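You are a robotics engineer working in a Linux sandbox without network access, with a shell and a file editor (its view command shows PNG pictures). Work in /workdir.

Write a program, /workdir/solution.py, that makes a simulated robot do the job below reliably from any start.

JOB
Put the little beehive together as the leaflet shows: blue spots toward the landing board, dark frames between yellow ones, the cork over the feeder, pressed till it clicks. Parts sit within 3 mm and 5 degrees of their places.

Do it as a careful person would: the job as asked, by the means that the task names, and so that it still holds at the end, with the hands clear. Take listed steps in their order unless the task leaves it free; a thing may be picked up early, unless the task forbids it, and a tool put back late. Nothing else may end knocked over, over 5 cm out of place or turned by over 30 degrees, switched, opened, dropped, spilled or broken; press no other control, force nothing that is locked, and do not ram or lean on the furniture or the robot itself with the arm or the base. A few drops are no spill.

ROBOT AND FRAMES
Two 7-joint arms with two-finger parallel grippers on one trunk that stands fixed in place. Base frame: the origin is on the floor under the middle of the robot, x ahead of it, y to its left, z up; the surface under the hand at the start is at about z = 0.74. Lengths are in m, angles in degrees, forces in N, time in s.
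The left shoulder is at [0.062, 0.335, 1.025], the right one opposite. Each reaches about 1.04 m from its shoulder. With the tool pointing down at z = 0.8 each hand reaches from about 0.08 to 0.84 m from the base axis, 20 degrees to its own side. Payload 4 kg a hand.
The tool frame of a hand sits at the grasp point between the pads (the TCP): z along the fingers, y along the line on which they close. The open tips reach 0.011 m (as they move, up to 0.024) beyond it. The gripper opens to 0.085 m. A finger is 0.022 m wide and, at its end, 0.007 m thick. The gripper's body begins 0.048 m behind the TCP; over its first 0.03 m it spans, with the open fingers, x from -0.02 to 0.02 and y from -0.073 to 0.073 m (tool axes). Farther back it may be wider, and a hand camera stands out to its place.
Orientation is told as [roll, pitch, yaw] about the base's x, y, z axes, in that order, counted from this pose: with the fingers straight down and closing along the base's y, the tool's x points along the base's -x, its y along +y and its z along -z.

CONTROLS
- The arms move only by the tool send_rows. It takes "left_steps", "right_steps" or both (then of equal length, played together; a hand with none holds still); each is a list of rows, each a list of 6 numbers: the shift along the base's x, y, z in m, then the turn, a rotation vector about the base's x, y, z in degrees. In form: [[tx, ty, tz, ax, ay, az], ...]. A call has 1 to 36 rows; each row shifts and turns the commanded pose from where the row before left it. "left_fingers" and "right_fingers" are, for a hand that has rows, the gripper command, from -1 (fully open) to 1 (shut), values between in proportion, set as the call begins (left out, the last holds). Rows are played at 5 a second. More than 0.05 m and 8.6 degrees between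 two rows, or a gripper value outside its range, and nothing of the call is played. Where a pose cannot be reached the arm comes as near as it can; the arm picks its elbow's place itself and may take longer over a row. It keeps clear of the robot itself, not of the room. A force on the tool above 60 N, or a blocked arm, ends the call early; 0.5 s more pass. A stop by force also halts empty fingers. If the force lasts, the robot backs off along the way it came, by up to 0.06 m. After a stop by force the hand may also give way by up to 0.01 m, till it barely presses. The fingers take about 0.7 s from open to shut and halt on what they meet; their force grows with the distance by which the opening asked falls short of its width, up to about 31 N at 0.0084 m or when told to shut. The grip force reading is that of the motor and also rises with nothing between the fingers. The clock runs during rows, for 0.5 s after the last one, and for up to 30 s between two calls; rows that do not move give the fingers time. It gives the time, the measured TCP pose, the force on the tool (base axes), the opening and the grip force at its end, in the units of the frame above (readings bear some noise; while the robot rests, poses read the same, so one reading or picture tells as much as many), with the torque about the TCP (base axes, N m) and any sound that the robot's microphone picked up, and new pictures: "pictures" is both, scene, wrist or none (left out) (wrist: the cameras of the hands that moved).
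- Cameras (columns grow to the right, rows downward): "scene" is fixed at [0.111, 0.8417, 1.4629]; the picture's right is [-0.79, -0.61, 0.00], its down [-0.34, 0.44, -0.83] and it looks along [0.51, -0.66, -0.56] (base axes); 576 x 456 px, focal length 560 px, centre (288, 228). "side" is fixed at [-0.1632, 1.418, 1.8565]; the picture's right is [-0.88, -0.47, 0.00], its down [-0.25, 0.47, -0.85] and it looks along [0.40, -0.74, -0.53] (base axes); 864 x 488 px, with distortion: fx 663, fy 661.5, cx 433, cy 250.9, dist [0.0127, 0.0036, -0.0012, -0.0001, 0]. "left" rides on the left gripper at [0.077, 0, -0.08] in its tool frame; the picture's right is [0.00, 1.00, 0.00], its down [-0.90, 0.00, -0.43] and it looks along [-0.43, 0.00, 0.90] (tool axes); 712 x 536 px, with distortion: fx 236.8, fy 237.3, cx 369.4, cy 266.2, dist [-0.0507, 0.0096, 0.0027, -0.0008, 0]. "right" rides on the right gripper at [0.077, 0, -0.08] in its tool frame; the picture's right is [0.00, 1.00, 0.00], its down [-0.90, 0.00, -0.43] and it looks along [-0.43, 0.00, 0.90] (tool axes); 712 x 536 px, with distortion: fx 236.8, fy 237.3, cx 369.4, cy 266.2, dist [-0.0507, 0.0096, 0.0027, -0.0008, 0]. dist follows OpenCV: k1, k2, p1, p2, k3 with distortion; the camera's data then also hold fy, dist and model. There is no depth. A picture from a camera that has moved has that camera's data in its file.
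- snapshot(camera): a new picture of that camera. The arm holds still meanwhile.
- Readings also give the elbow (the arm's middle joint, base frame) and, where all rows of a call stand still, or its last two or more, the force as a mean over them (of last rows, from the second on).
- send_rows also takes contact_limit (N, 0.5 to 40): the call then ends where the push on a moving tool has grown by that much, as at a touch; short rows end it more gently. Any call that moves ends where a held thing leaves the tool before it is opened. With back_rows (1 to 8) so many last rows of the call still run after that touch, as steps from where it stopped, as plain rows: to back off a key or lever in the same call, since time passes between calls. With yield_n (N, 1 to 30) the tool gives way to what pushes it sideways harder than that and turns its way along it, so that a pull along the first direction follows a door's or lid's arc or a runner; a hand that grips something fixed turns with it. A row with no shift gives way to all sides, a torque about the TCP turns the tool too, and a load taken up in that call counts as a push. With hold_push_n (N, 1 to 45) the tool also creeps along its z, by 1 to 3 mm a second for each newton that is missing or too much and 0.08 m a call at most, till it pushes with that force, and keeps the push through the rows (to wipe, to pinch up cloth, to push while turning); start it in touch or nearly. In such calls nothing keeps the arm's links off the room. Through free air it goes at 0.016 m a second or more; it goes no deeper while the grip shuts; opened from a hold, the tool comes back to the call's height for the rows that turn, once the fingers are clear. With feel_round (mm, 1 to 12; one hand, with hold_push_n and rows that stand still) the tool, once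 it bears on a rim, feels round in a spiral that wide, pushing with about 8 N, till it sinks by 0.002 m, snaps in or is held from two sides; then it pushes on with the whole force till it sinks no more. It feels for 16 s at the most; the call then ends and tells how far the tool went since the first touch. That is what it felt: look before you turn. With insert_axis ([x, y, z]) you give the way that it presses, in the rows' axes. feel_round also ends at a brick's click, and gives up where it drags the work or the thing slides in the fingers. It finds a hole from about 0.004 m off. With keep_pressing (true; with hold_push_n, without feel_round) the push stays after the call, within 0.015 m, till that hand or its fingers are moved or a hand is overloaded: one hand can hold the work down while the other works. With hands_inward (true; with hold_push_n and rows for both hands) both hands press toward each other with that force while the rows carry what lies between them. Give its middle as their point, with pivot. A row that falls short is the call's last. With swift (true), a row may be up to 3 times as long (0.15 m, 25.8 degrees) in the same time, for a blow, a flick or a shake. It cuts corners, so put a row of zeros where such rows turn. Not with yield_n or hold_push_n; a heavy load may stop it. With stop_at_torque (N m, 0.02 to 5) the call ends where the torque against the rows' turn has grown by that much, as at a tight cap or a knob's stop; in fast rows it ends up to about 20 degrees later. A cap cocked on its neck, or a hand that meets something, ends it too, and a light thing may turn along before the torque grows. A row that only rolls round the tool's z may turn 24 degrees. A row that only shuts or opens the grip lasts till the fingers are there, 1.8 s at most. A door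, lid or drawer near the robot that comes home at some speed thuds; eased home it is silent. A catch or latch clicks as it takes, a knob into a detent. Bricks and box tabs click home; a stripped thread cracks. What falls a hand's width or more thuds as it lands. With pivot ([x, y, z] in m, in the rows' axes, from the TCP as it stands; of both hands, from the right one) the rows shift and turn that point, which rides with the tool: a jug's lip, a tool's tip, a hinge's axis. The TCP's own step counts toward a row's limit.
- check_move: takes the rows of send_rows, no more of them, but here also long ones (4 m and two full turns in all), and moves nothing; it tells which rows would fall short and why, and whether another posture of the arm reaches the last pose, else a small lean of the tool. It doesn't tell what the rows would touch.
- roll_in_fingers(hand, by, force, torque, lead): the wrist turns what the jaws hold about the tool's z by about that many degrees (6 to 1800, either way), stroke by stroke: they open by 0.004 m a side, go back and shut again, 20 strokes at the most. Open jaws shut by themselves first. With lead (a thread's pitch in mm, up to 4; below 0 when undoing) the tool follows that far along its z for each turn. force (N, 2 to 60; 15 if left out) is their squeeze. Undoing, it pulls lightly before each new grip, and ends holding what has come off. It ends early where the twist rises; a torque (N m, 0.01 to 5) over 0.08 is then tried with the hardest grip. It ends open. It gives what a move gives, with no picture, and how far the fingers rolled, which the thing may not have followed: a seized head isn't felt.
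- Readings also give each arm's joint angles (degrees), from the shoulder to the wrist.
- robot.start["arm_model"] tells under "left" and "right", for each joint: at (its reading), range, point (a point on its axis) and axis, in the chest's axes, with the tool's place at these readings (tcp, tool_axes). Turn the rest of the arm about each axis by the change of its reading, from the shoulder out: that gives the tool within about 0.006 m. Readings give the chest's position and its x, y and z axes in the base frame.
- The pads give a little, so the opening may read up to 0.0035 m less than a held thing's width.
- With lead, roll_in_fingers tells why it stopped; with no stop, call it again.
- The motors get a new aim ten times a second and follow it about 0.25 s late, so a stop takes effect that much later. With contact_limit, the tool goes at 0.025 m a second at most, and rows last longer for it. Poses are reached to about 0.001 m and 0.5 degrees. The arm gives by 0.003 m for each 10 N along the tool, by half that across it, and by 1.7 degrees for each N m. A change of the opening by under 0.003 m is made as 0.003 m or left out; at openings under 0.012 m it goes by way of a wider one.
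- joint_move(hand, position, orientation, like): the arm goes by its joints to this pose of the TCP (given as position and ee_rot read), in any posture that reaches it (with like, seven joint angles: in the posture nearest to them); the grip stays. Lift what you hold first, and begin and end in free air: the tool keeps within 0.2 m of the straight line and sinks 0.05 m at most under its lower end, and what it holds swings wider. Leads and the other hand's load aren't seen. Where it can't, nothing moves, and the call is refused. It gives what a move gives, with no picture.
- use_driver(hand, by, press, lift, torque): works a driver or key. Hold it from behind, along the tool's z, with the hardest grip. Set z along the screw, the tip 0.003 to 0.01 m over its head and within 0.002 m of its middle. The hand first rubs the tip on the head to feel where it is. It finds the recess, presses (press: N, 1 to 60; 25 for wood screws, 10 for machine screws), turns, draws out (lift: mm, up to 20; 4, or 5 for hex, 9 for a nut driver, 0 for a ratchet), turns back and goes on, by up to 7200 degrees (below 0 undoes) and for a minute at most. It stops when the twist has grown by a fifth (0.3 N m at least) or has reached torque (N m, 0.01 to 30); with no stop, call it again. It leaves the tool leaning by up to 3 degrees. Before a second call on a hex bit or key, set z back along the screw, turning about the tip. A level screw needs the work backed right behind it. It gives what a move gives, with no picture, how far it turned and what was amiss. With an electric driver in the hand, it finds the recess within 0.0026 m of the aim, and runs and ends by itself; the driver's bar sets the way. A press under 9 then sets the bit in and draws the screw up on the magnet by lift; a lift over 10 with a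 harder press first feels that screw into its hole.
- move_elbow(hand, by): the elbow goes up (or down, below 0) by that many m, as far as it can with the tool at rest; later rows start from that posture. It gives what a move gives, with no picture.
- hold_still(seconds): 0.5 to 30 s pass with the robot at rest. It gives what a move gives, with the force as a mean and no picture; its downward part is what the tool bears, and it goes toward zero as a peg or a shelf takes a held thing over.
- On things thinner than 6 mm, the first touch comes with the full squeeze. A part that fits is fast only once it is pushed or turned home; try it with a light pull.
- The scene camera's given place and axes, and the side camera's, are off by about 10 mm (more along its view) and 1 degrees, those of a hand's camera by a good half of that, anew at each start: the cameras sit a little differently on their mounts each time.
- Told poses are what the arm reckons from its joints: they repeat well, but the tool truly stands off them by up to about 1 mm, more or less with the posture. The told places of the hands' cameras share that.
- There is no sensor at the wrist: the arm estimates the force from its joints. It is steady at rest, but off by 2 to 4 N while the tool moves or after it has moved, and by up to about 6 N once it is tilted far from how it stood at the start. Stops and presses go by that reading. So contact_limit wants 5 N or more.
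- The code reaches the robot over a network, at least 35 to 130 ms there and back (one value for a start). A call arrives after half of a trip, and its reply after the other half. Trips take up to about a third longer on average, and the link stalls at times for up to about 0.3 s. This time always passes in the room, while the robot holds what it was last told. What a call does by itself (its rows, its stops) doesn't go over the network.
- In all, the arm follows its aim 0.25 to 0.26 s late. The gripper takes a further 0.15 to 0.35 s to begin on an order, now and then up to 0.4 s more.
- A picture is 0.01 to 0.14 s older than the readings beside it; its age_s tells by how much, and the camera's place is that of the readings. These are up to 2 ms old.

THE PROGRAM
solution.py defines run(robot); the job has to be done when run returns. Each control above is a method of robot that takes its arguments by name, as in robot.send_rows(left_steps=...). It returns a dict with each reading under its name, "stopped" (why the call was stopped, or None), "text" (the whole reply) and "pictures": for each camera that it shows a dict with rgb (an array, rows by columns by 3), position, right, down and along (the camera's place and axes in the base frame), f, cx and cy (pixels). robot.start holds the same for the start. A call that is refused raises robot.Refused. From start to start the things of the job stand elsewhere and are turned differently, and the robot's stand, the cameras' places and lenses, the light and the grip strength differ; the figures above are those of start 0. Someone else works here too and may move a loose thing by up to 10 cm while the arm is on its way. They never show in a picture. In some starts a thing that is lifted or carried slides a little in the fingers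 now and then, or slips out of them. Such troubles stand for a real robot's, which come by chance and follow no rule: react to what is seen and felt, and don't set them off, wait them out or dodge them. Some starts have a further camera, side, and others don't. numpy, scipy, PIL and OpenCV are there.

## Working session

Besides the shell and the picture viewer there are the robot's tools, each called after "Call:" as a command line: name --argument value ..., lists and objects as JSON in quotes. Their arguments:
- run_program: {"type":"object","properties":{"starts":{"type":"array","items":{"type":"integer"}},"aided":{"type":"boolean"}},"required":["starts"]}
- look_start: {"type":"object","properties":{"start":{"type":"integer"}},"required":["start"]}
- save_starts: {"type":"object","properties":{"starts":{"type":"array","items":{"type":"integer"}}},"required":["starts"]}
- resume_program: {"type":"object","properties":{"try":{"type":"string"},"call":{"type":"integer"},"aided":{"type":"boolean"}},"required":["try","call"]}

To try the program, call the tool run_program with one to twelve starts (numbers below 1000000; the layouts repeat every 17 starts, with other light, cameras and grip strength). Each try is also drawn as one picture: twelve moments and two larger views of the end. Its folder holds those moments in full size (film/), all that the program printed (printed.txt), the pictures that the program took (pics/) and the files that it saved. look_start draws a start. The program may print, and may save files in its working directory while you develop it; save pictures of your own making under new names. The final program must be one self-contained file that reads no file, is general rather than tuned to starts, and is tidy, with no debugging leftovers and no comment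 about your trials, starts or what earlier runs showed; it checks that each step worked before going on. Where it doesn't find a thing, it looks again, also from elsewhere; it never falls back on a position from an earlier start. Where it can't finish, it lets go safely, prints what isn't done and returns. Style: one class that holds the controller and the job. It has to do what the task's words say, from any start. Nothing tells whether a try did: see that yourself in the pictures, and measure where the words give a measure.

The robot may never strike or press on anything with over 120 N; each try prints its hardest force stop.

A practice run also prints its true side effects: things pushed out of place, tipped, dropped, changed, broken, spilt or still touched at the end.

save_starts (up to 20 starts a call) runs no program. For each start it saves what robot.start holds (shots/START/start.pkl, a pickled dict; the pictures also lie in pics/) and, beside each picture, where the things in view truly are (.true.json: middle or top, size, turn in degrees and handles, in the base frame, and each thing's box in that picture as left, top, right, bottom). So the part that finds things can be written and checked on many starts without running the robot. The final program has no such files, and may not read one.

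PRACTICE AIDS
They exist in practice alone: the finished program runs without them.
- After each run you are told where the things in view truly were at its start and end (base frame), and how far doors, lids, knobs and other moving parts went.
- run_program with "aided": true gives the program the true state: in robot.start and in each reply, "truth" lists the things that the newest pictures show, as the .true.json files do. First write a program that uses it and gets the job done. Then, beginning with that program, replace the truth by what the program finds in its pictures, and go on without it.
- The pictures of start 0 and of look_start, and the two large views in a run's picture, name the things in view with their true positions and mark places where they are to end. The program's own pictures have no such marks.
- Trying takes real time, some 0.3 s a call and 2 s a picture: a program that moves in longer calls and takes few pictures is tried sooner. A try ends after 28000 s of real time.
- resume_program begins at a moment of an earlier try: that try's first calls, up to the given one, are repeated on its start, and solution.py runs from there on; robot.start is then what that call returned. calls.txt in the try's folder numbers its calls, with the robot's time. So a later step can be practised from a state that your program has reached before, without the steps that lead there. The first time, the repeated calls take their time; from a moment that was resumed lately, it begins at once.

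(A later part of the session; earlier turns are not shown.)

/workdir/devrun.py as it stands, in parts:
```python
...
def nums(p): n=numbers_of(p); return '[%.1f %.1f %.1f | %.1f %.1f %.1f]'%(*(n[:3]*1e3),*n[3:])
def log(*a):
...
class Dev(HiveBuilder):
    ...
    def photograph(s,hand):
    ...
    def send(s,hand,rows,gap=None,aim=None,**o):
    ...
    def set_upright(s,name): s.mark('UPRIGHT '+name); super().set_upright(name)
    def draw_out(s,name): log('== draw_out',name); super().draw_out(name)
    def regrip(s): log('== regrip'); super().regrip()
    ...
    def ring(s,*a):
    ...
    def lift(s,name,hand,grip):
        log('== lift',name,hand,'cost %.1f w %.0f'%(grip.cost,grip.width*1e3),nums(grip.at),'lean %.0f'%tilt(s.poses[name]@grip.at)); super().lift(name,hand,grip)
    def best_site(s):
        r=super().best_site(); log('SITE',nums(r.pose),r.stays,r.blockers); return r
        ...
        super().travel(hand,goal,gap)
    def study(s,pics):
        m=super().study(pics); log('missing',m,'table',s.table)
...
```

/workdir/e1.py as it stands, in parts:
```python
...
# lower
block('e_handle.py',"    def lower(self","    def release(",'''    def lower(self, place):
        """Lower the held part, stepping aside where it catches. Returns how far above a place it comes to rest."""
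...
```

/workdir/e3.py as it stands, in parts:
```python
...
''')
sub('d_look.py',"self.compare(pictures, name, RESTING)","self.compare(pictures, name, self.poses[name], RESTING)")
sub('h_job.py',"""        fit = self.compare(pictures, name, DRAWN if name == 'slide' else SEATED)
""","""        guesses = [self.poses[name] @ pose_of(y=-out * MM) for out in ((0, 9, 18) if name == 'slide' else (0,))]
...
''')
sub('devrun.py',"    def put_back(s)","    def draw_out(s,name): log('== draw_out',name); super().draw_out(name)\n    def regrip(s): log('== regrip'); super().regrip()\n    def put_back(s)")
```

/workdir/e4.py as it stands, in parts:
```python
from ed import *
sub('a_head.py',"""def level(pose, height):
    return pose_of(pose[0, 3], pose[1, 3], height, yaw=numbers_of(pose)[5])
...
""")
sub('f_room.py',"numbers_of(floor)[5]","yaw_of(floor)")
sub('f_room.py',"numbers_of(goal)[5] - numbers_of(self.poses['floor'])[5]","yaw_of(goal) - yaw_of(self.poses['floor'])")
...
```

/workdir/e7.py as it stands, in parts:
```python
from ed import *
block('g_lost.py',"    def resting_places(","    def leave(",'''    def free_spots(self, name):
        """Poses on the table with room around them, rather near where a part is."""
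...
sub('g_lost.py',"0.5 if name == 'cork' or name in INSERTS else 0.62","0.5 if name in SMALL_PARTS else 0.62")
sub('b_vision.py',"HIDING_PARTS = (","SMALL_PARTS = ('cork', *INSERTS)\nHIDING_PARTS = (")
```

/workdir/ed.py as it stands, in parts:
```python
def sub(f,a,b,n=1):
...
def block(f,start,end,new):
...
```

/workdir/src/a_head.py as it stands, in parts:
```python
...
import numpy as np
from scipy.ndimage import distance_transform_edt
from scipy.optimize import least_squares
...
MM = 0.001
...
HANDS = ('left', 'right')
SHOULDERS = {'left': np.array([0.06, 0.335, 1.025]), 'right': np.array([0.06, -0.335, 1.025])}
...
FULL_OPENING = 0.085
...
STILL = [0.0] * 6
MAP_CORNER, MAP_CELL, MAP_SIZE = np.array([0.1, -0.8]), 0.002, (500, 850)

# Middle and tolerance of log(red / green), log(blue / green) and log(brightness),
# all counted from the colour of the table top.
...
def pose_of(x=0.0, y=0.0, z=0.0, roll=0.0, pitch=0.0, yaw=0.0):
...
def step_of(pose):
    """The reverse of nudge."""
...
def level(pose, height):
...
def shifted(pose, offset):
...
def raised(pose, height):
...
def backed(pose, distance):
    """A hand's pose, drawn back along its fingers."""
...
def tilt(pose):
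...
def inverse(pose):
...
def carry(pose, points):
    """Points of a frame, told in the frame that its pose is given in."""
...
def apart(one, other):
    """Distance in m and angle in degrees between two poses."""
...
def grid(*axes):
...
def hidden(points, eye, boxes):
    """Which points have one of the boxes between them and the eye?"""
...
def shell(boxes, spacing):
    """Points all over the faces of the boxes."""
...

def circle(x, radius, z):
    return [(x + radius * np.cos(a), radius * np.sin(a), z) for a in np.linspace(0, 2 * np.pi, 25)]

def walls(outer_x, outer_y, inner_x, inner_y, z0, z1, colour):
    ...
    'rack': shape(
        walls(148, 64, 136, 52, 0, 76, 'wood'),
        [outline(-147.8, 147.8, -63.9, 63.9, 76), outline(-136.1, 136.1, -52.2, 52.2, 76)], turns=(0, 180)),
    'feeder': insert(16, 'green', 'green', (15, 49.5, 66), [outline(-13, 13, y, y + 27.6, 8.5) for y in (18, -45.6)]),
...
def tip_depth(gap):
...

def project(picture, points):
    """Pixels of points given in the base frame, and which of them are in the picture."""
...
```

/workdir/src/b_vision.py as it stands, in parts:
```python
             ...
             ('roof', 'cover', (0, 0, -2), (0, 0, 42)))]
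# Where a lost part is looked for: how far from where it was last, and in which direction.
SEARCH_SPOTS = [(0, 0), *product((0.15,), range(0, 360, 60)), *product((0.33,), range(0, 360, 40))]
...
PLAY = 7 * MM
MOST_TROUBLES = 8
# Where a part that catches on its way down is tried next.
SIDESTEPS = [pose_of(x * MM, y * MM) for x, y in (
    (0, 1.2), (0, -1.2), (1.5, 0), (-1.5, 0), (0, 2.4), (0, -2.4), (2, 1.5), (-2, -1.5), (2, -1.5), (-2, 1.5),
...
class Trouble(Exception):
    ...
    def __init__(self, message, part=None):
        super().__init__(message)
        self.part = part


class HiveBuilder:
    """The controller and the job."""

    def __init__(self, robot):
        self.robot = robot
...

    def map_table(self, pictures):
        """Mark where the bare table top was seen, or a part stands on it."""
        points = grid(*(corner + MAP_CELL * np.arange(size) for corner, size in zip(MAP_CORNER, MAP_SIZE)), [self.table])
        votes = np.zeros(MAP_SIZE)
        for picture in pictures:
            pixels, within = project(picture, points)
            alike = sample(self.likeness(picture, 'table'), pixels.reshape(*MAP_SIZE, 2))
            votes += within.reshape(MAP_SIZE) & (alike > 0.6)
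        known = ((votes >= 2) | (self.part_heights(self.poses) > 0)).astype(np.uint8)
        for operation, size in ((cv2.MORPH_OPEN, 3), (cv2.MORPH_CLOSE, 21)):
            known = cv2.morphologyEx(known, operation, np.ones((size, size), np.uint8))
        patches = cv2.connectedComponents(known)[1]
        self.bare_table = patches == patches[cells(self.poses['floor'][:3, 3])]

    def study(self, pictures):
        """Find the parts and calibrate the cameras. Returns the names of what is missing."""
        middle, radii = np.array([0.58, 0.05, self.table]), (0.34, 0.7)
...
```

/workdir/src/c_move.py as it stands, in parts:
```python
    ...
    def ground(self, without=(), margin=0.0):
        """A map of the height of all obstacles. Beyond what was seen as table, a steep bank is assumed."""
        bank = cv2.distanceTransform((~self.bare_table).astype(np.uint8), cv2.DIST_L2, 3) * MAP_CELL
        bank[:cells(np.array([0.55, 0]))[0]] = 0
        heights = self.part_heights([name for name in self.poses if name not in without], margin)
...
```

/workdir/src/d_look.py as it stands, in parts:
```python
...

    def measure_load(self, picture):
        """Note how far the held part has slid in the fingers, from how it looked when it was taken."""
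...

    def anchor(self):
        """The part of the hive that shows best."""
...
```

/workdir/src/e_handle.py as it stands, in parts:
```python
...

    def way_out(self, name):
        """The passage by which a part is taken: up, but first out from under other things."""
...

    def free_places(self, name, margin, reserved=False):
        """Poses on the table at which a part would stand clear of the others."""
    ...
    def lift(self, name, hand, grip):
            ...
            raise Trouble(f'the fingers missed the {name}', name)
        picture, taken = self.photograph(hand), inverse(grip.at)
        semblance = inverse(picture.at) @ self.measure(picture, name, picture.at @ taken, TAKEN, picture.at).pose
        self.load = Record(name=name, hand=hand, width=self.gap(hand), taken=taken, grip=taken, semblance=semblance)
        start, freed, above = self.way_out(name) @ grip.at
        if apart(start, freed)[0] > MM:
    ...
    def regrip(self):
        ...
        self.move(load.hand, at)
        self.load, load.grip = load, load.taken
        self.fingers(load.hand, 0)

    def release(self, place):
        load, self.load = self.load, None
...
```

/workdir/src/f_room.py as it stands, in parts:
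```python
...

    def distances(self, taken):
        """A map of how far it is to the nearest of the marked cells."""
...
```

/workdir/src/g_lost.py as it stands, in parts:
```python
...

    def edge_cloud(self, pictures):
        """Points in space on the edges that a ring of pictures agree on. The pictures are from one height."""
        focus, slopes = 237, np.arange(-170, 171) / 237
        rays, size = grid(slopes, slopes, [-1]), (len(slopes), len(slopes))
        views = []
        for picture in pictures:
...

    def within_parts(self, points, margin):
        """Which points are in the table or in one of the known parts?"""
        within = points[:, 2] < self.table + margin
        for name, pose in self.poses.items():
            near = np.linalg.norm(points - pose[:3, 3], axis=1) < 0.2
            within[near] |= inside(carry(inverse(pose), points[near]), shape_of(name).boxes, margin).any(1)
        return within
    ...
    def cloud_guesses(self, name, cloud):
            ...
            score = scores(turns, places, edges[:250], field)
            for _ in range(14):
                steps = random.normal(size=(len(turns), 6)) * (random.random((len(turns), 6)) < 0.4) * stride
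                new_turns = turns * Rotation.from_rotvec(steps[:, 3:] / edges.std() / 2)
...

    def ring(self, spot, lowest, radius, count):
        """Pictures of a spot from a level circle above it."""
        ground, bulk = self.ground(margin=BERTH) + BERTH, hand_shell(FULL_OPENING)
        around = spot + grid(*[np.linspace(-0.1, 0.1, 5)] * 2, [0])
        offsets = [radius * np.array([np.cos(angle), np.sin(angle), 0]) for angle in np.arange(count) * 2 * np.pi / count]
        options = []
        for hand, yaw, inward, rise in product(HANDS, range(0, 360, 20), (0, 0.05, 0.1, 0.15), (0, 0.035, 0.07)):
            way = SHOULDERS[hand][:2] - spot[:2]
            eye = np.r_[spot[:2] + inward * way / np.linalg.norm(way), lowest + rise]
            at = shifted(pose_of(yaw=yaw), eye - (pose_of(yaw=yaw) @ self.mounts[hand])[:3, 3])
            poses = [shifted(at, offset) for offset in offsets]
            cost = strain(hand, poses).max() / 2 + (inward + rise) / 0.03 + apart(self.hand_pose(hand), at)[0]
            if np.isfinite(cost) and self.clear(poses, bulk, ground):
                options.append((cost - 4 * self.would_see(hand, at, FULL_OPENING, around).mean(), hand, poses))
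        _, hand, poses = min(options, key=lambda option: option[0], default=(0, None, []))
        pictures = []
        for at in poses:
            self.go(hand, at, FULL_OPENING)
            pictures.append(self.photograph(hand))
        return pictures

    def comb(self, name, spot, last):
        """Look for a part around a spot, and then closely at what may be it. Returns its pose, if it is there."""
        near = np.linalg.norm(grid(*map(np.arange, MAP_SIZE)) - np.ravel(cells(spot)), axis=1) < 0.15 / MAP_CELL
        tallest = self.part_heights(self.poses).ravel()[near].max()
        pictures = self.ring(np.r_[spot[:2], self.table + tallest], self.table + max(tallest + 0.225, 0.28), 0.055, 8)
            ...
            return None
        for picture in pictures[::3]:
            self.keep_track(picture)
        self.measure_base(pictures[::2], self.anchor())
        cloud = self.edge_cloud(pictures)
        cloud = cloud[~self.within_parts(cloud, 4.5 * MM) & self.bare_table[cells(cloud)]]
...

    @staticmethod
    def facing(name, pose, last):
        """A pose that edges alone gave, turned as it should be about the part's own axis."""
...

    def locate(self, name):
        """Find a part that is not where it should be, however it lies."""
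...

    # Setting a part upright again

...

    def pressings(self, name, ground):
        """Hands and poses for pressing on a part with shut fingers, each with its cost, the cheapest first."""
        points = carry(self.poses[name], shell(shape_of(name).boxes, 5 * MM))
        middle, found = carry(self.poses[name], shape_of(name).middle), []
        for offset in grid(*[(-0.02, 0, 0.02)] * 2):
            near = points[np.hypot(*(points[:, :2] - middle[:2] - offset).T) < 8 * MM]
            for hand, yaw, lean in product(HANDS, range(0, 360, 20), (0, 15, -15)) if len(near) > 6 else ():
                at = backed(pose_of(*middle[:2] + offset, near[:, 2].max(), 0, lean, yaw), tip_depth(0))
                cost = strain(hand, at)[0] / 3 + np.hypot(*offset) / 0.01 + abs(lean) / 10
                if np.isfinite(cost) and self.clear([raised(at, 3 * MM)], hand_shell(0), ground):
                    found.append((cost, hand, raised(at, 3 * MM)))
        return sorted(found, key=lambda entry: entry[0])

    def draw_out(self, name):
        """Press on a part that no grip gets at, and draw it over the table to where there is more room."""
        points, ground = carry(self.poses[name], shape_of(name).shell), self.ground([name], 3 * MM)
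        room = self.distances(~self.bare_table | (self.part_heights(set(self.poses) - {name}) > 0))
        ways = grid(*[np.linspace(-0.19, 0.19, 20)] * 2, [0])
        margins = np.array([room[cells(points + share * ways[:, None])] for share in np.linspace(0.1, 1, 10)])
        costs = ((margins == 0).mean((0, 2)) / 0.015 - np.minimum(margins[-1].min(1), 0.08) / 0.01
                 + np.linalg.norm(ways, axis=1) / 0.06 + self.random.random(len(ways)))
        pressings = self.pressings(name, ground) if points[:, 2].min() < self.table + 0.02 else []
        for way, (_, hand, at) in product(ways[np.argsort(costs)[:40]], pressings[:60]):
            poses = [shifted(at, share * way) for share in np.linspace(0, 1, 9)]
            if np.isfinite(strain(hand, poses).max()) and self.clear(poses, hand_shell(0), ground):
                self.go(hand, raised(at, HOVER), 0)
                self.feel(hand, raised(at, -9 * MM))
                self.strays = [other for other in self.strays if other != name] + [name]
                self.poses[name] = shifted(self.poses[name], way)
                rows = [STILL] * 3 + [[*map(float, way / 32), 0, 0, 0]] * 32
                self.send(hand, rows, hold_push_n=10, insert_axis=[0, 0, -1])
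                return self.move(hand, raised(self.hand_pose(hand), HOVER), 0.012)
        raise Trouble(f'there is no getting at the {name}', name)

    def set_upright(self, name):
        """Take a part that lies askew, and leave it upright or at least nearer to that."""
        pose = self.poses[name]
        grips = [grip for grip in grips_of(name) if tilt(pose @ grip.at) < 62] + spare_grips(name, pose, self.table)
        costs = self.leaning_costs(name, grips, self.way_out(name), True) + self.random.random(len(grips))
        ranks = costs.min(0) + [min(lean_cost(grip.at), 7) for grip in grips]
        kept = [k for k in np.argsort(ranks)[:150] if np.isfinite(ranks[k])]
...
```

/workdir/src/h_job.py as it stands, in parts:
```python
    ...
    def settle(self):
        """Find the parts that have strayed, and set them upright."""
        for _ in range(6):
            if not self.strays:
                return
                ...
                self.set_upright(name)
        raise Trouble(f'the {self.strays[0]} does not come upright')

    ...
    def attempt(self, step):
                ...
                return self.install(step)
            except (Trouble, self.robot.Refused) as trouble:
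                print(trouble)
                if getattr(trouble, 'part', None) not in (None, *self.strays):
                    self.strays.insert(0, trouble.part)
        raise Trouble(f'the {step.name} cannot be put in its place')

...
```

View /workdir/v.png

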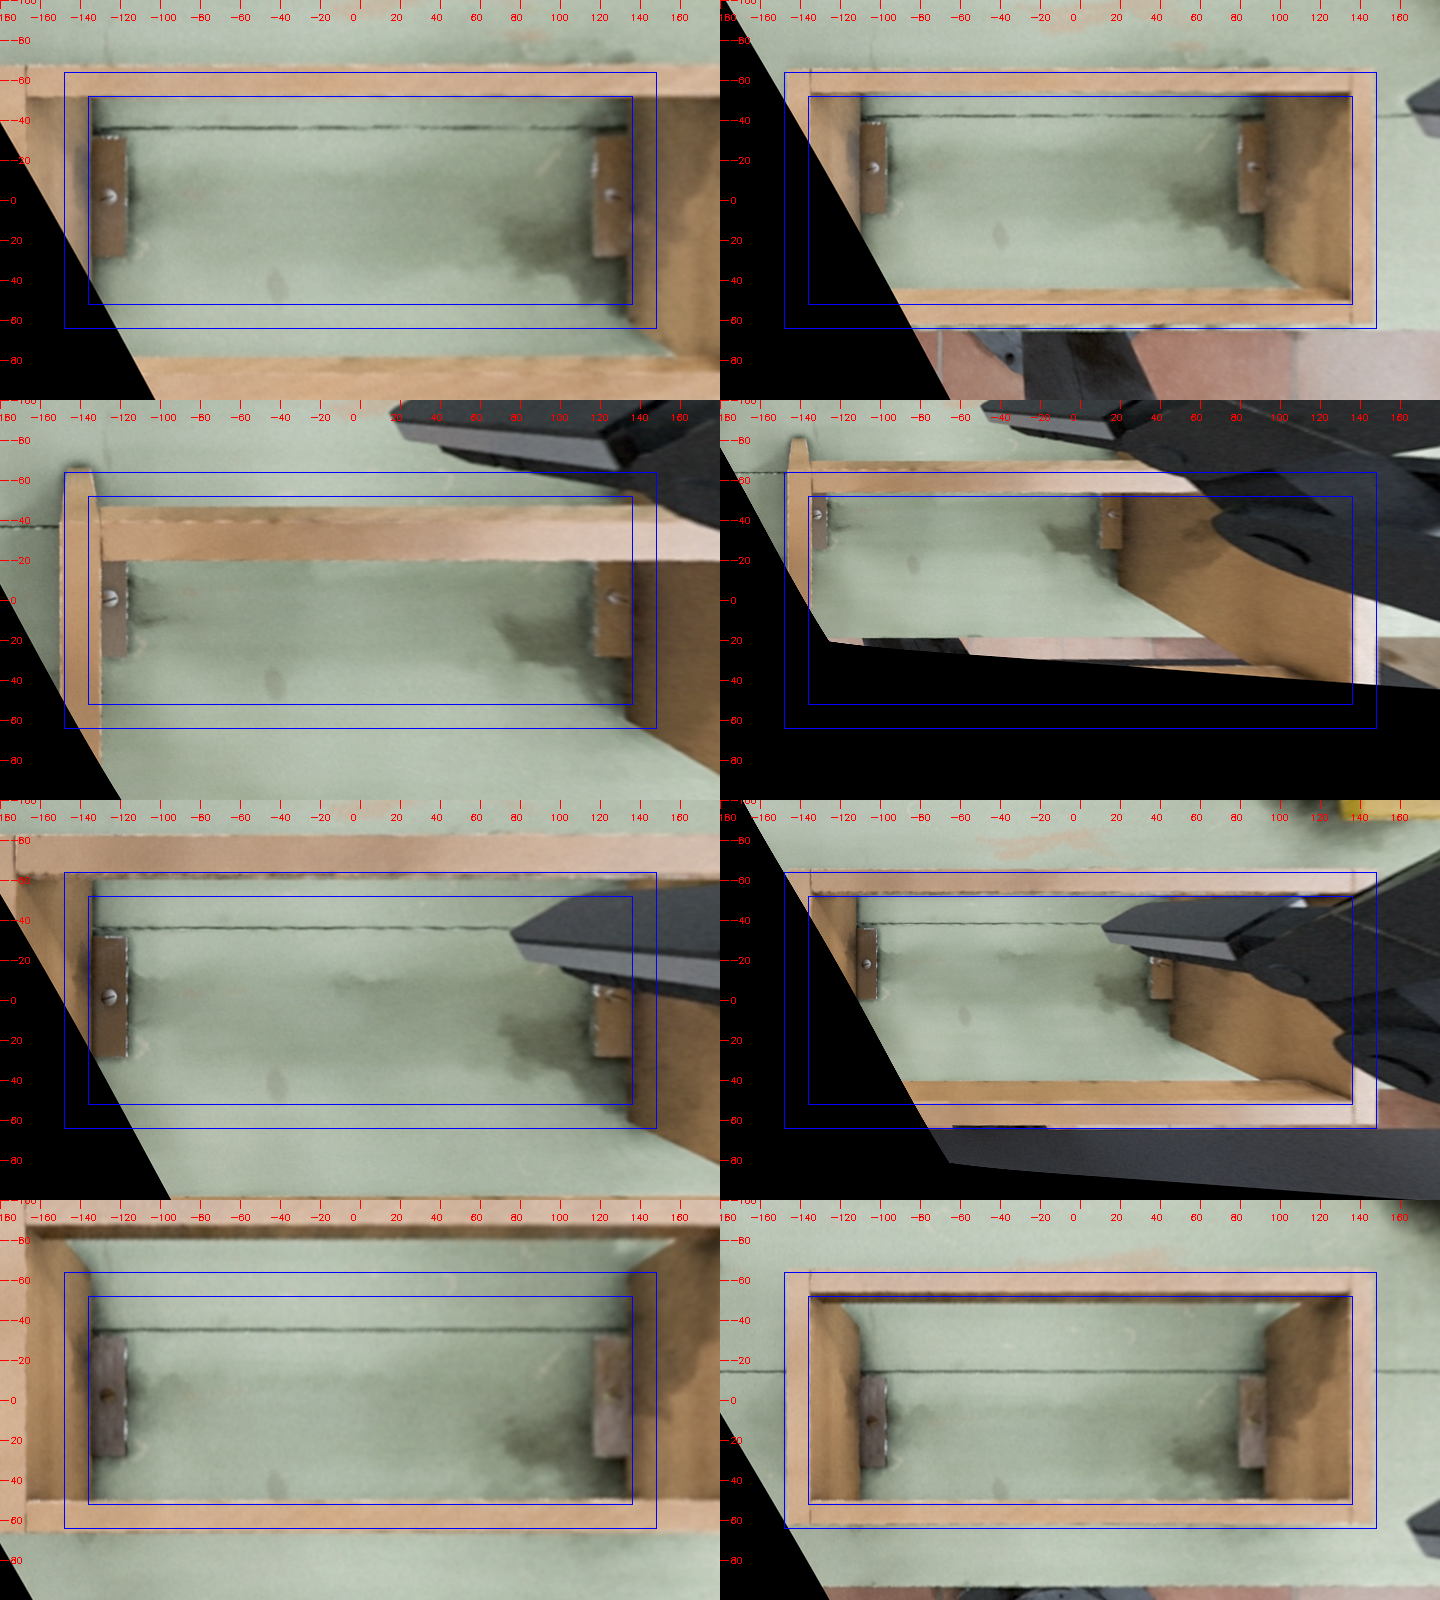

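View /workdir/pics/v.png

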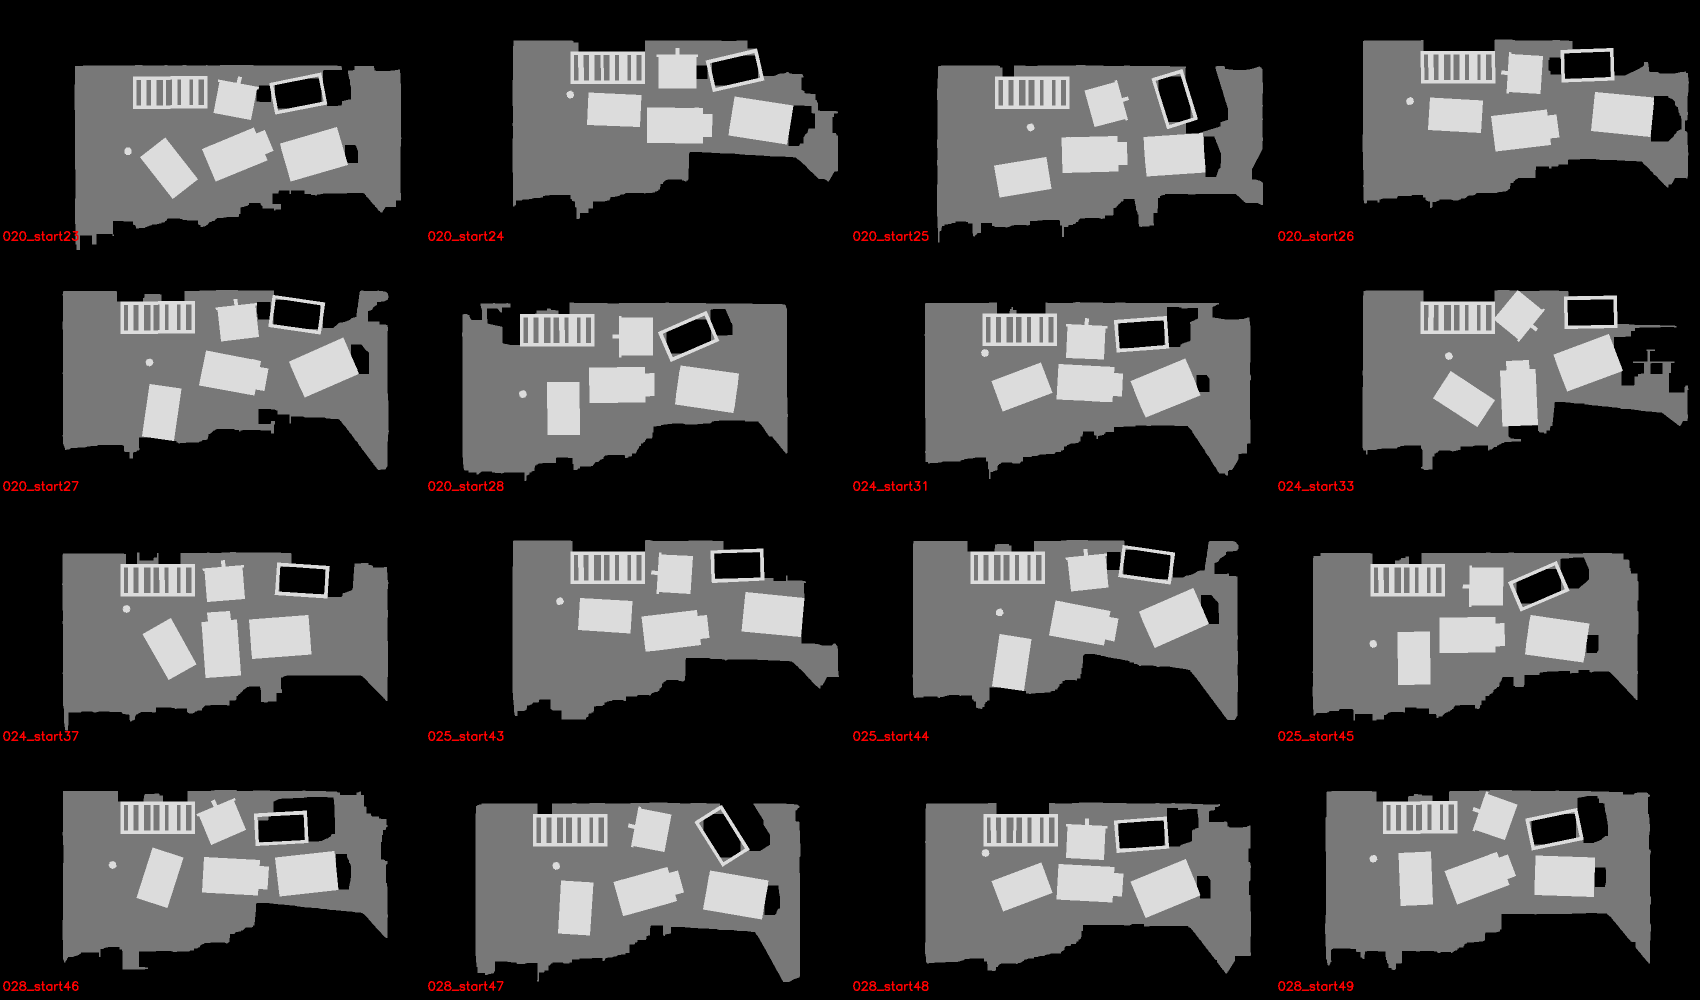

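```bash
cd /workdir; python - <<'E'
from ed import *
# rack model
sub('a_head.py',"""        walls(148, 64, 136, 52, 0, 76, 'wood'),
""","""        [(-136, 136, y, y + 12, 64, 76, 'wood') for y in (-64, 52)]
        + [(x, x + 12, -64, 64, 0, 76, 'wood') for x in (-148, 136)]
        + [(x, x + 18, -30, 30, 0, 4, None) for x in (-136, 118)],
""")
sub('a_head.py',"from scipy.ndimage import distance_transform_edt","from scipy.ndimage import binary_fill_holes, distance_transform_edt")
sub('a_head.py','''def project(picture, points):''','''def map_points(height, stride=1):
    """The middles of the map's cells, row by row."""
    return grid(*(corner + MAP_CELL * np.arange(0, size, stride) for corner, size in zip(MAP_CORNER, MAP_SIZE)), [height])


def distances_to(marked):
    """A map of how far it is to the nearest of the marked cells."""
    return cv2.distanceTransform((~marked).astype(np.uint8), cv2.DIST_L2, 5) * MAP_CELL


def project(picture, points):''')
block('f_room.py','    def distances(self','    def best_site','')
for f in ('e_handle.py','f_room.py','g_lost.py'):
    s=open('src/'+f).read(); open('src/'+f,'w').write(s.replace('self.distances(','distances_to('))
sub('c_move.py',"bank = cv2.distanceTransform((~self.bare_table).astype(np.uint8), cv2.DIST_L2, 3) * MAP_CELL\n        bank[:cells(np.array([0.55, 0]))[0]] = 0",
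 "bank = distances_to(self.bare_table)\n        bank[:NEAR_ROWS] = 0")
sub('a_head.py',"MAP_CORNER, MAP_CELL, MAP_SIZE = np.array([0.1, -0.8]), 0.002, (500, 850)\n",
 "MAP_CORNER, MAP_CELL, MAP_SIZE = np.array([0.1, -0.8]), 0.002, (500, 850)\nNEAR_ROWS = 225\n")
block('b_vision.py','    def map_table','    def study','''    def map_table(self, pictures):
        """Mark the table top: where it was seen bare or a part stands on it, and the gaps between on the near side."""
        points, votes = map_points(self.table), np.zeros(MAP_SIZE)
        for picture in pictures:
            pixels, within = project(picture, points)
            alike = sample(self.likeness(picture, 'table'), pixels.reshape(*MAP_SIZE, 2))
            votes += within.reshape(MAP_SIZE) & (alike > 0.6)
        known = ((votes >= 2) | (self.part_heights(self.poses) > 0)).astype(np.uint8)
        for operation, size in ((cv2.MORPH_OPEN, 3), (cv2.MORPH_CLOSE, 21)):
            known = cv2.morphologyEx(known, operation, np.ones((size, size), np.uint8))
        patches = cv2.connectedComponents(known)[1]
        known = (patches == patches[cells(self.poses['floor'][:3, 3])]).astype(np.uint8)
        cv2.fillConvexPoly(known[:NEAR_ROWS], cv2.convexHull(cv2.findNonZero(known)), 1)
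        self.bare_table = binary_fill_holes(known)

''')
block('b_vision.py','# Where a lost part is looked for','LEANS =','')
sub('b_vision.py','''        self.part = part

''','''        self.part = part


class Impasse(Exception):
    """The job cannot be finished."""

''')
# has it slid?
block('d_look.py','    def measure_load','    def anchor','''    def edge_offsets(self, picture, name, pose):
        """How far off a part's edges those of a picture are: infinite where it has none, nan where they are hidden."""
        offsets = np.full(len(shape_of(name).edges.points), np.nan)
        edges = self.edge_matches(picture, name, pose, pose, TAKEN, 3)
        if edges:
            offsets[edges.seen] = np.where(edges.found, edges.errors, np.inf)
        return offsets

    def note_load(self, hand, name, taken):
        """Note a part that was just gripped, and how it looks in the fingers."""
        picture = self.photograph(hand)
        looked = self.measure(picture, name, picture.at @ taken, TAKEN, picture.at).pose
        self.load = Record(name=name, hand=hand, width=self.gap(hand), taken=taken, grip=taken,
                           semblance=inverse(picture.at) @ looked, offsets=self.edge_offsets(picture, name, looked))

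    def measure_load(self, picture):
        """Note how far the held part has slid in the fingers, if it looks otherwise than when it was taken."""
        load, pivot = self.load, level(picture.at, picture.at[2, 3])
        looked = picture.at @ load.semblance
        offsets = self.edge_offsets(picture, load.name, looked)
        known = np.isfinite(load.offsets) & ~np.isnan(offsets)
        changed = (abs(offsets[known] - load.offsets[known]) < 0.6).sum() <= 0.42 * known.sum()
        fit = self.measure(picture, load.name, looked, SWUNG if load.name == 'slide' else SLID, pivot)
        slide = fit.pose @ inverse(looked)
        _, _, rise, _, swing, _ = step_of(inverse(pivot) @ slide @ pivot)
        slid = changed and fit.grade > 0.5 and (rise < -2 * MM or abs(swing) > np.radians(1.5))
        self.poses[load.name] = (slide if slid else np.eye(4)) @ picture.at @ load.taken
        load.grip = inverse(picture.at) @ self.poses[load.name]

''')
block('e_handle.py',"        picture, taken = self.photograph(hand), inverse(grip.at)","        start, freed, above","        self.note_load(hand, name, inverse(grip.at))\n")
sub('e_handle.py',"""        self.load, load.grip = load, load.taken
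        self.fingers(load.hand, 0)
""","""        self.load, load.grip = load, load.taken
        self.fingers(load.hand, 0)
        self.note_load(load.hand, load.name, load.taken)
""")
block('e_handle.py','    def way_out','    @staticmethod\n    def strains','''    def escape(self, name):
        """The shift in its own frame that brings a part out from under other things, if there is one."""
        pose, reach = self.poses[name], 0.15 if name == 'slide' else 0.03 if name in SMALL_PARTS else MM
        ground = self.table + self.part_heights(set(self.poses) - {name}, -2 * MM) - 6 * MM
        for distance, bearing in product(np.arange(0, reach, 3 * MM), np.arange(0, 360, 22.5)):
            direction = (level(pose, 0) @ pose_of(yaw=bearing))[:3, 0]
            if self.clear([shifted(pose, distance * direction)], shape_of(name).shell, ground):
                return list((distance + 6 * MM * (distance > 0)) * direction @ pose[:3, :3])
        return None

    def way_out(self, name):
        return self.passage(name, self.poses[name], self.escape(name) or (0, 0, 0))

''')
sub('e_handle.py',"room = distances_to(~self.bare_table | (self.part_heights(set(self.poses) - {name}) > 0) | reserved)","room = self.room_for(name, reserved)")
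sub('e_handle.py','''    def free_places(self''','''    def room_for(self, name, reserved=False):
        """A map of how far it is to the other parts, to the table's edge and to ground that is reserved."""
        return distances_to(~self.bare_table | (self.part_heights(set(self.poses) - {name}) > 0) | reserved)

    def free_places(self''')
# the search
sub('g_lost.py','''    def edge_cloud(self, pictures):
        """Points in space on the edges that a ring of pictures agree on. The pictures are from one height."""
        focus, slopes = 237, np.arange(-170, 171) / 237
        rays, size = grid(slopes, slopes, [-1]), (len(slopes), len(slopes))
''','''    def edge_cloud(self, pictures, spot):
        """Points in space, around a spot, on the edges that a ring of pictures from one height agree on."""
        focus, slopes = 237, np.arange(-170, 171) / 237
        way = spot - np.mean([picture.eye[:3, 3] for picture in pictures], axis=0)
        rays, size = grid(slopes, slopes, [0]) - way / way[2], (len(slopes), len(slopes))
''')
sub('g_lost.py','''    def within_parts(self, points, margin):
        """Which points are in the table or in one of the known parts?"""
        within = points[:, 2] < self.table + margin
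        for name, pose in self.poses.items():
            near = np.linalg.norm(points - pose[:3, 3], axis=1) < 0.2
''','''    def within_parts(self, points, margin, but=None):
        """Which points are in the table or in one of the known parts?"""
        within = points[:, 2] < self.table + margin
        for name, pose in self.poses.items():
            near = (np.linalg.norm(points - pose[:3, 3], axis=1) < 0.2) & (name != but)
''')
block('g_lost.py','    def ring(self','        for picture in pictures[::3]:\n            self.keep_track','''    def ring(self, spot, lowest, radius, count):
        """Pictures of a spot from a level circle above it."""
        ground, bulk = self.ground(margin=BERTH) + BERTH, hand_shell(FULL_OPENING)
        around = spot + np.concatenate([grid(*[np.linspace(-half, half, 5)] * 2, [0]) for half in (0.04, 0.12)])
        offsets = circle(0, radius, 0, count)[1:]
        options = []
        for hand, yaw, lean, inward, rise in product(HANDS, range(0, 360, 20), (0, 20, 40), (0, 0.05, 0.1, 0.15),
                                                     (0, 0.035, 0.07)):
            way, turn = SHOULDERS[hand][:2] - spot[:2], pose_of(pitch=lean, yaw=yaw)
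            eye = np.r_[spot[:2] + inward * way / np.linalg.norm(way), lowest + rise]
            at = shifted(turn, eye - (turn @ self.mounts[hand])[:3, 3])
            poses = [shifted(at, offset) for offset in offsets]
            cost = strain(hand, poses).max() / 2 + (inward + rise) / 0.03 + lean / 60 + apart(self.hand_pose(hand), at)[0]
            if np.isfinite(cost) and self.clear(poses, bulk, ground):
                options.append((cost - 10 * self.would_see(hand, at, FULL_OPENING, around).mean(), hand, poses))
        _, hand, poses = min(options, key=lambda option: option[0], default=(0, None, []))
        pictures = []
        for at in poses:
            self.go(hand, at, FULL_OPENING)
            pictures.append(self.photograph(hand))
        return pictures

    def comb(self, name, pictures, spot, last):
        """Seek a part in a ring of pictures, and look closely at what may be it. Returns its pose, if it is there."""
''')
sub('g_lost.py',"cloud = self.edge_cloud(pictures)","cloud = self.edge_cloud(pictures, spot)")
sub('a_head.py','''def circle(x, radius, z):
    return [(x + radius * np.cos(a), radius * np.sin(a), z) for a in np.linspace(0, 2 * np.pi, 25)]''',
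'''def circle(x, radius, z, count=24):
    return [(x + radius * np.cos(a), radius * np.sin(a), z) for a in np.linspace(0, 2 * np.pi, count + 1)]''')
block('g_lost.py','    def locate(self','    # Setting a part upright','''    def suspicion(self, pictures, places):
        """How much some pictures speak for an unknown thing at each place on the table: 1 where they show nothing."""
        seen = bare = np.zeros(places.shape[:2])
        for picture in pictures:
            points = places.reshape(-1, 3)
            shows = self.in_view(picture, points, self.poses).reshape(seen.shape)
            alike = sample(self.likeness(picture, 'table'), project(picture, points)[0].reshape(*seen.shape, 2))
            seen, bare = seen + shows, bare + shows * (alike > 0.15)
        strange = cv2.erode(np.uint8((seen >= 3) & (bare < 0.25 * seen)), np.ones((2, 2), np.uint8))
        return np.where(strange, 100, np.where(seen < 3, 1, 0.01))

    def locate(self, name):
        """Find a part, however it lies: where it was last, then where the table is not bare or has not been seen."""
        last = self.poses.pop(name)
        spot, places = carry(last, shape_of(name).middle), map_points(self.table).reshape(*MAP_SIZE, 3)[::4, ::4]
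        odds = self.bare_table[::4, ::4] * np.exp(-np.linalg.norm(places[..., :2] - spot[:2], axis=2) / 0.15)
        heights, gallery = self.part_heights(self.poses)[::4, ::4], []
        try:
            for _ in range(MOST_LOOKS):
                distances = np.linalg.norm(places[..., :2] - spot[:2], axis=2)
                spot = np.r_[spot[:2], self.table + heights[distances < 0.15].max(initial=0)]
                pictures = self.ring(spot, max(spot[2] + 0.225, self.table + 0.28), 0.055, 8)
                pose = self.comb(name, pictures, spot, last) if pictures else None
                if pose is not None:
                    last = pose
                    return
                gallery += pictures[::2]
                odds[distances < 0.09] *= 0.03
                chances = cv2.GaussianBlur(odds * self.suspicion(gallery, places), (0, 0), 5)
                spot = places.reshape(-1, 3)[chances.argmax()]
        finally:
            self.poses[name] = last
        raise Impasse(f'the {name} is nowhere to be seen')

''')
sub('b_vision.py',"MOST_TROUBLES = 8\n","MOST_TROUBLES = 8\nMOST_LOOKS = 10\n")
block('g_lost.py','    def pressings(self',None,'''    def pressings(self, name, ground):
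        """Hands and poses for pressing on a part with shut fingers: the best at each spot and turn, with its cost."""
        points = carry(self.poses[name], shell(shape_of(name).boxes, 5 * MM))
        middle, found = carry(self.poses[name], shape_of(name).middle), []
        for offset, turn in product(grid(*[np.linspace(-0.032, 0.032, 5)] * 2), range(0, 180, 30)):
            spot, options = middle[:2] + offset, []
            near = points[np.hypot(*(points[:, :2] - spot).T) < 8 * MM]
            if len(near) > 6 and np.hypot(*(near[:, :2].mean(0) - spot)) < 2.5 * MM:
                for hand, yaw, lean in product(HANDS, (turn, turn + 180), LEANS):
                    height = near[:, 2].max() + (3 + 11 * abs(np.sin(np.radians(lean)))) * MM
                    at = backed(pose_of(*spot, height, 0, lean, yaw), tip_depth(0))
                    cost = strain(hand, at)[0] / 3 + np.hypot(*offset) / 0.04 + abs(lean) / 15
                    if np.isfinite(cost) and self.clear([at], hand_shell(0), ground):
                        options.append(Record(cost=cost, hand=hand, at=at))
            found += sorted(options, key=lambda option: option.cost)[:1]
        return found

    def drag_costs(self, name, ways):
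        """For each way over the table: what it leaves to go to an open place within reach, and what a part hits on it."""
        reach = np.min([np.hypot(*(map_points(0) - SHOULDERS[hand])[:, :2].T) for hand in HANDS], axis=0)
        room = self.room_for(name) * (abs(reach - 0.47) < 0.15).reshape(MAP_SIZE)
        to_go = distances_to(room > min(0.1, 0.9 * room.max()))
        points, hits = carry(self.poses[name], shape_of(name).shell[::2]), 0
        for share in np.linspace(0.125, 1, 8):
            moved = (points + share * ways[:, None]).reshape(-1, 3)
            hits += (self.within_parts(moved, -MM, name) | ~self.bare_table[cells(moved)]).reshape(len(ways), -1).mean(1)
        ends = carry(self.poses[name], shape_of(name).middle) + ways
        return to_go[cells(ends)] / 0.01 + hits / 0.03 + np.linalg.norm(ways, axis=1) / 0.06

    def draw_out(self, name):
        """Press on a part that lies on the table, and draw it toward more room. Tells whether that could be done."""
        ground, bulk = self.ground([name], 3 * MM), hand_shell(0)
        if carry(self.poses[name], shape_of(name).shell)[:, 2].min() > self.table + 0.02:
            return False
        ways = grid(*[np.linspace(-0.15, 0.15, 21)] * 2, [0])
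        ways, pressings = ways[np.linalg.norm(ways, axis=1) > 0.025], self.pressings(name, ground)
        costs = np.add.outer(self.drag_costs(name, ways) + self.random.random(len(ways)), [each.cost for each in pressings])
        for k in np.argsort(costs, axis=None):
            way, pressing = ways[k // len(pressings)], pressings[k % len(pressings)]
            hand, shares = pressing.hand, np.linspace(1, 0, 12)
            if (self.clear((shifted(pressing.at, share * way) for share in shares), bulk, ground)
                    and np.isfinite(strain(hand, shifted(pressing.at, way))[0])):
                self.go(hand, raised(pressing.at, HOVER), 0)
                self.feel(hand, raised(pressing.at, -12 * MM))
                self.strays = [other for other in self.strays if other != name] + [name]
                self.poses[name] = shifted(self.poses[name], way)
                rows = [STILL] * 3 + [[*map(float, way / 32), 0, 0, 0]] * 32
                self.send(hand, rows, hold_push_n=10, insert_axis=[0, 0, -1])
                self.move(hand, raised(self.hand_pose(hand), HOVER), 0.012)
                return True
        return False

    def set_upright(self, name):
        """Take a part that lies askew, and leave it upright or at least nearer to that."""
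        pose = self.poses[name]
        if name in SMALL_PARTS and self.escape(name) is None and self.draw_out(name):
            return
        grips = [grip for grip in grips_of(name) if tilt(pose @ grip.at) < 62] + spare_grips(name, pose, self.table)
        costs = self.leaning_costs(name, grips, self.way_out(name), True) + self.random.random(len(grips))
        ranks = costs.min(0) + [min(lean_cost(grip.at), 7) for grip in grips]
        kept = [k for k in np.argsort(ranks)[:150] if np.isfinite(ranks[k])]
        rest = kept and self.best_rest(name, [grips[k] for k in kept], costs[:, kept])
        if rest:
            self.go(rest.hand, backed(pose @ rest.grip.at, HOVER), rest.grip.opening)
            self.lift(name, rest.hand, rest.grip)
            self.leave(name, rest.place)
        elif not self.draw_out(name):
            raise Trouble(f'there is no getting at the {name}', name)
''')
sub('h_job.py',"        for _ in range(6):\n            if not self.strays:","        for _ in range(14):\n            if not self.strays:")
sub('h_job.py',"raise Trouble(f'the {self.strays[0]} does not come upright')","raise Impasse('a part does not come upright')")
sub('h_job.py',"raise Trouble(f'the {step.name} cannot be put in its place')","raise Impasse(f'the {step.name} cannot be put in its place')")
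sub('h_job.py',"""        except (Trouble, self.robot.Refused) as trouble:
            print(trouble)
        self.clear_away()""","""        except (Trouble, Impasse, self.robot.Refused) as trouble:
            print(trouble)
        self.clear_away()""")
sub('devrun.py',"def draw_out(s,name): log('== draw_out',name); super().draw_out(name)","def draw_out(s,name): r=super().draw_out(name); log('== draw_out',name,r,nums(s.poses[name])); return r")
E
./build.sh; python -c "import hive"; cat t_fake.py; cat t_st.py; grep -n "===\|FOUND\|draw_out" runs/028_start49/log.txt | sed -n 8,30p | cut -c1-160;  grep -n "===" runs/028_start48/log.txt | head -8
```

```text
from t_lay import *
import time,sys,traceback
from devrun import nums
class Fake(HiveBuilder):
    dist=0; calls=0; worst=0; verbose=False
    def __init__(s,b):
        s.__dict__.update(b.__dict__); s.reading=dict(s.reading); s.events=[]
        for h in HANDS: s.setp(h,pose_of(0.36,(1 if h=='left' else -1)*0.56,1.1,yaw=180+(1 if h=='left' else -1)*37))
    def setp(s,h,P):
        n=numbers_of(P); s.reading[h+'_position']=n[:3]; s.reading[h+'_ee_rot']=n[3:]; s.aims[h]=P
    def send(s,hand,rows,gap=None,aim=None,**o):
        s.calls+=1; s.dist+=len(rows)*.2+.5
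        if gap is not None: s.reading[hand+'_finger_gap']=gap if gap>0 else getattr(s,'w',0)
        if aim is not None:
            s.setp(hand,aim); st=strain(hand,aim)[0]
            if st>s.worst: s.worst=st
            if np.isinf(st): s.events.append('unreach '+hand+nums(aim))
        if s.load and s.load.hand==hand: s.poses[s.load.name]=s.hand_pose(hand)@s.load.grip
        s.heard='snap'
    def reach_for(s,name,h,g):
        super().reach_for(name,h,g); s.w=g.width; s.events.append('%s:%s%d'%(name[:2],h[0],tilt(g.at)))
    def photograph(s,hand): return Record(at=s.hand_pose(hand))
    def look(s,hand,name):
        return True
    def keep_track(s,*a): pass
    def measure(s,p,name,guess,*a): return Record(pose=guess,grade=1,seen=1)
    def compare(s,p,name,g,d): return Record(pose=g,grade=1,seen=1)
    def blue_end(s,*a): return 0
def trial(b,label):
    f=Fake(b); t=time.time()
    try:
        for st in STEPS: f.install(st)
        for h in HANDS: f.park(h)
        r='ok'
    except Exception as e: r='FAIL %s at %s %s'%(e,st.name,[x.name for x in traceback.extract_tb(e.__traceback__)][2:])
    print(label,r,'t%.0f cpu%.0f worst%.1f'%(f.dist,time.time()-t,f.worst),' '.join(f.events),flush=True); return f
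if __name__=='__main__':
    for n in map(int,sys.argv[1:]):
        b=truth_world(n); b.bare_table[:]=False; b.bare_table[cells(np.array([.25,0]))[0]:cells(np.array([.9,0]))[0],cells(np.array([0,-.62]))[1]:cells(np.array([0,.75]))[1]]=True
        trial(b,n)
from t_ring import *
import time
def load_ring(run,k,n=8):
    b,p,T=reload_pic(run,k); pics=[]
    for i in range(k,k+n):
        d=pickle.load(open(f'runs/{run}/p{i:03d}.pkl','rb')); b.reading=d['reading']; pics.append(b.picture_from(d['hand'],d['lens']))
    return b,pics,d['truth']
def relief(self,pictures,win=5):
    slopes=np.arange(-160,161)/237
    rays=grid(slopes,slopes,[-1]); size=(len(slopes),)*2
    flats=[]
    for p in pictures:
        points=p.eye[:3,3]+rays
        seen=self.in_view(p,points,{}).reshape(size)
        flat=np.log(sample(p.image,project(p,points)[0].reshape(*size,2))+12)
        flat-=0.7*cv2.GaussianBlur(flat,(0,0),4)
        flats.append((flat,seen))
    clouds=[]
    for k,(p,(flat,seen)) in enumerate(zip(pictures,flats)):
        nearness=np.arange(1/(p.eye[2,3]-self.table+.012),1/.11,.05)
        costs=np.empty((len(nearness),*size),np.float32)
        for cost,near in zip(costs,nearness):
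            offs=[]
            for j in (-2,-1,1,2):
                o=(k+j)%len(pictures)
                dx,dy=(p.eye-pictures[o].eye)[:2,3]*237*near
                M=np.array([[1,0,dy],[0,1,dx]])
                other=cv2.warpAffine(flats[o][0],M,size,flags=cv2.INTER_LINEAR|cv2.WARP_INVERSE_MAP)
                off=np.minimum(cv2.transform(cv2.absdiff(flat,other),np.ones((1,3))/3),.12)
                offs.append(cv2.blur(off,(win,win)))
            a,b_,c,d=offs
            cost[:]=np.minimum(np.minimum(a+b_,c+d),b_+c)+.25*(a+b_+c+d)
        best=costs.argmin(0); low=costs.min(0)
        far=abs(np.arange(len(nearness))[:,None,None]-best)>5
        second=np.where(far,costs,9).min(0)
        ok=seen&(low<.8*second)&(best>0)
        pts=p.eye[:3,3]+rays.reshape(*size,3)/nearness[best][...,None]
        clouds.append(pts[ok])
    return clouds
def consistent(clouds,r=.0025,need=3):
    from scipy.spatial import cKDTree
    trees=[cKDTree(c) for c in clouds]; out=[]
    for c in clouds:
        n=sum(np.isfinite(t.query(c,distance_upper_bound=r)[0]) for t in trees); out.append(c[n>=need])
    return np.concatenate(out)
def topview(pts,spot,table,R=.2,cell=.001):
    n=int(2*R/cell); H=np.full((n,n),-1.); ij=((spot[:2]+R-pts[:,:2])/cell).astype(int); ok=((ij>=0)&(ij<n)).all(1)
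    np.maximum.at(H,(ij[ok,0],ij[ok,1]),pts[ok,2]-table+.01)
    im=cv2.applyColorMap(np.clip(H/.22*255,0,255).astype(np.uint8),cv2.COLORMAP_TURBO); im[H<-.5]=0; return im
if __name__=='__main__':
    ims=[]; store={}
    for run,name,k,spot in rings(sys.argv[1]):
        b,pics,T=load_ring(run,k); t=time.time(); cl=relief(b,pics); t1=time.time()-t; pts=consistent(cl); print(run,name,'%.1f %.1f'%(t1,time.time()-t),sum(map(len,cl)),len(pts))
        store[run,k]=pts.astype(np.float32); ims.append(topview(pts,spot,b.table))
    pickle.dump(store,open('clouds.pkl','wb')); montage(ims,4,'pics/m.png')
204:=== INSTALL excluder  (call 159)
238:=== INSTALL honey frame 1  (call 187)
263:=== INSTALL honey frame 2  (call 207)
284:=== SETTLE ['honey frame 2']  (call 221)
311:  FOUND honey frame 2 met 0.77 s 0.49 [368.4 -124.1 815.8 | -0.0 0.2 -84.5] tilt 0 true tilt 0 err [-0.6  0.  -0.2]
312:=== INSTALL honey frame 2  (call 245)
336:=== INSTALL brood frame 1  (call 264)
360:=== INSTALL brood frame 2  (call 283)
374:=== SETTLE ['brood frame 2']  (call 293)
401:  FOUND brood frame 2 met 0.68 s 0.38 [370.0 -180.4 750.1 | 80.7 -89.5 -86.6] tilt 90 true tilt 90 err [0.9 0.2 0.1]
402:=== UPRIGHT brood frame 2  (call 317)
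403:== draw_out brood frame 2
436:  FOUND brood frame 2 met 0.69 s 0.42 [340.5 -209.1 748.8 | -4.3 -88.7 -2.2] tilt 89 true tilt 90 err [-0.6  0.3 -1.7]
437:=== UPRIGHT brood frame 2  (call 347)
438:== draw_out brood frame 2
470:  FOUND brood frame 2 met 0.72 s 0.42 [350.7 -201.5 749.1 | -17.3 88.8 156.2] tilt 89 true tilt 90 err [-0.4 -0.  -1.3]
471:=== UPRIGHT brood frame 2  (call 376)
472:== draw_out brood frame 2
504:  FOUND brood frame 2 met 0.72 s 0.43 [341.0 -194.0 749.1 | 4.8 -88.6 -8.9] tilt 89 true tilt 90 err [-0.   0.3 -1.4]
505:=== UPRIGHT brood frame 2  (call 405)
506:== draw_out brood frame 2
539:  FOUND brood frame 2 met 0.73 s 0.45 [348.7 -187.7 749.6 | 4.4 -88.8 -8.4] tilt 89 true tilt 90 err [-0.4  0.7 -0.8]
540:=== UPRIGHT brood frame 2  (call 435)
24:=== INSTALL slide  (call 23)
57:=== INSTALL body  (call 46)
86:=== INSTALL feeder  (call 67)
101:=== SETTLE ['feeder']  (call 77)
345:=== SETTLE ['feeder']  (call 305)
590:=== SETTLE ['feeder']  (call 534)
845:=== SETTLE ['feeder']  (call 771)
1090:=== SETTLE ['feeder']  (call 1000)
```

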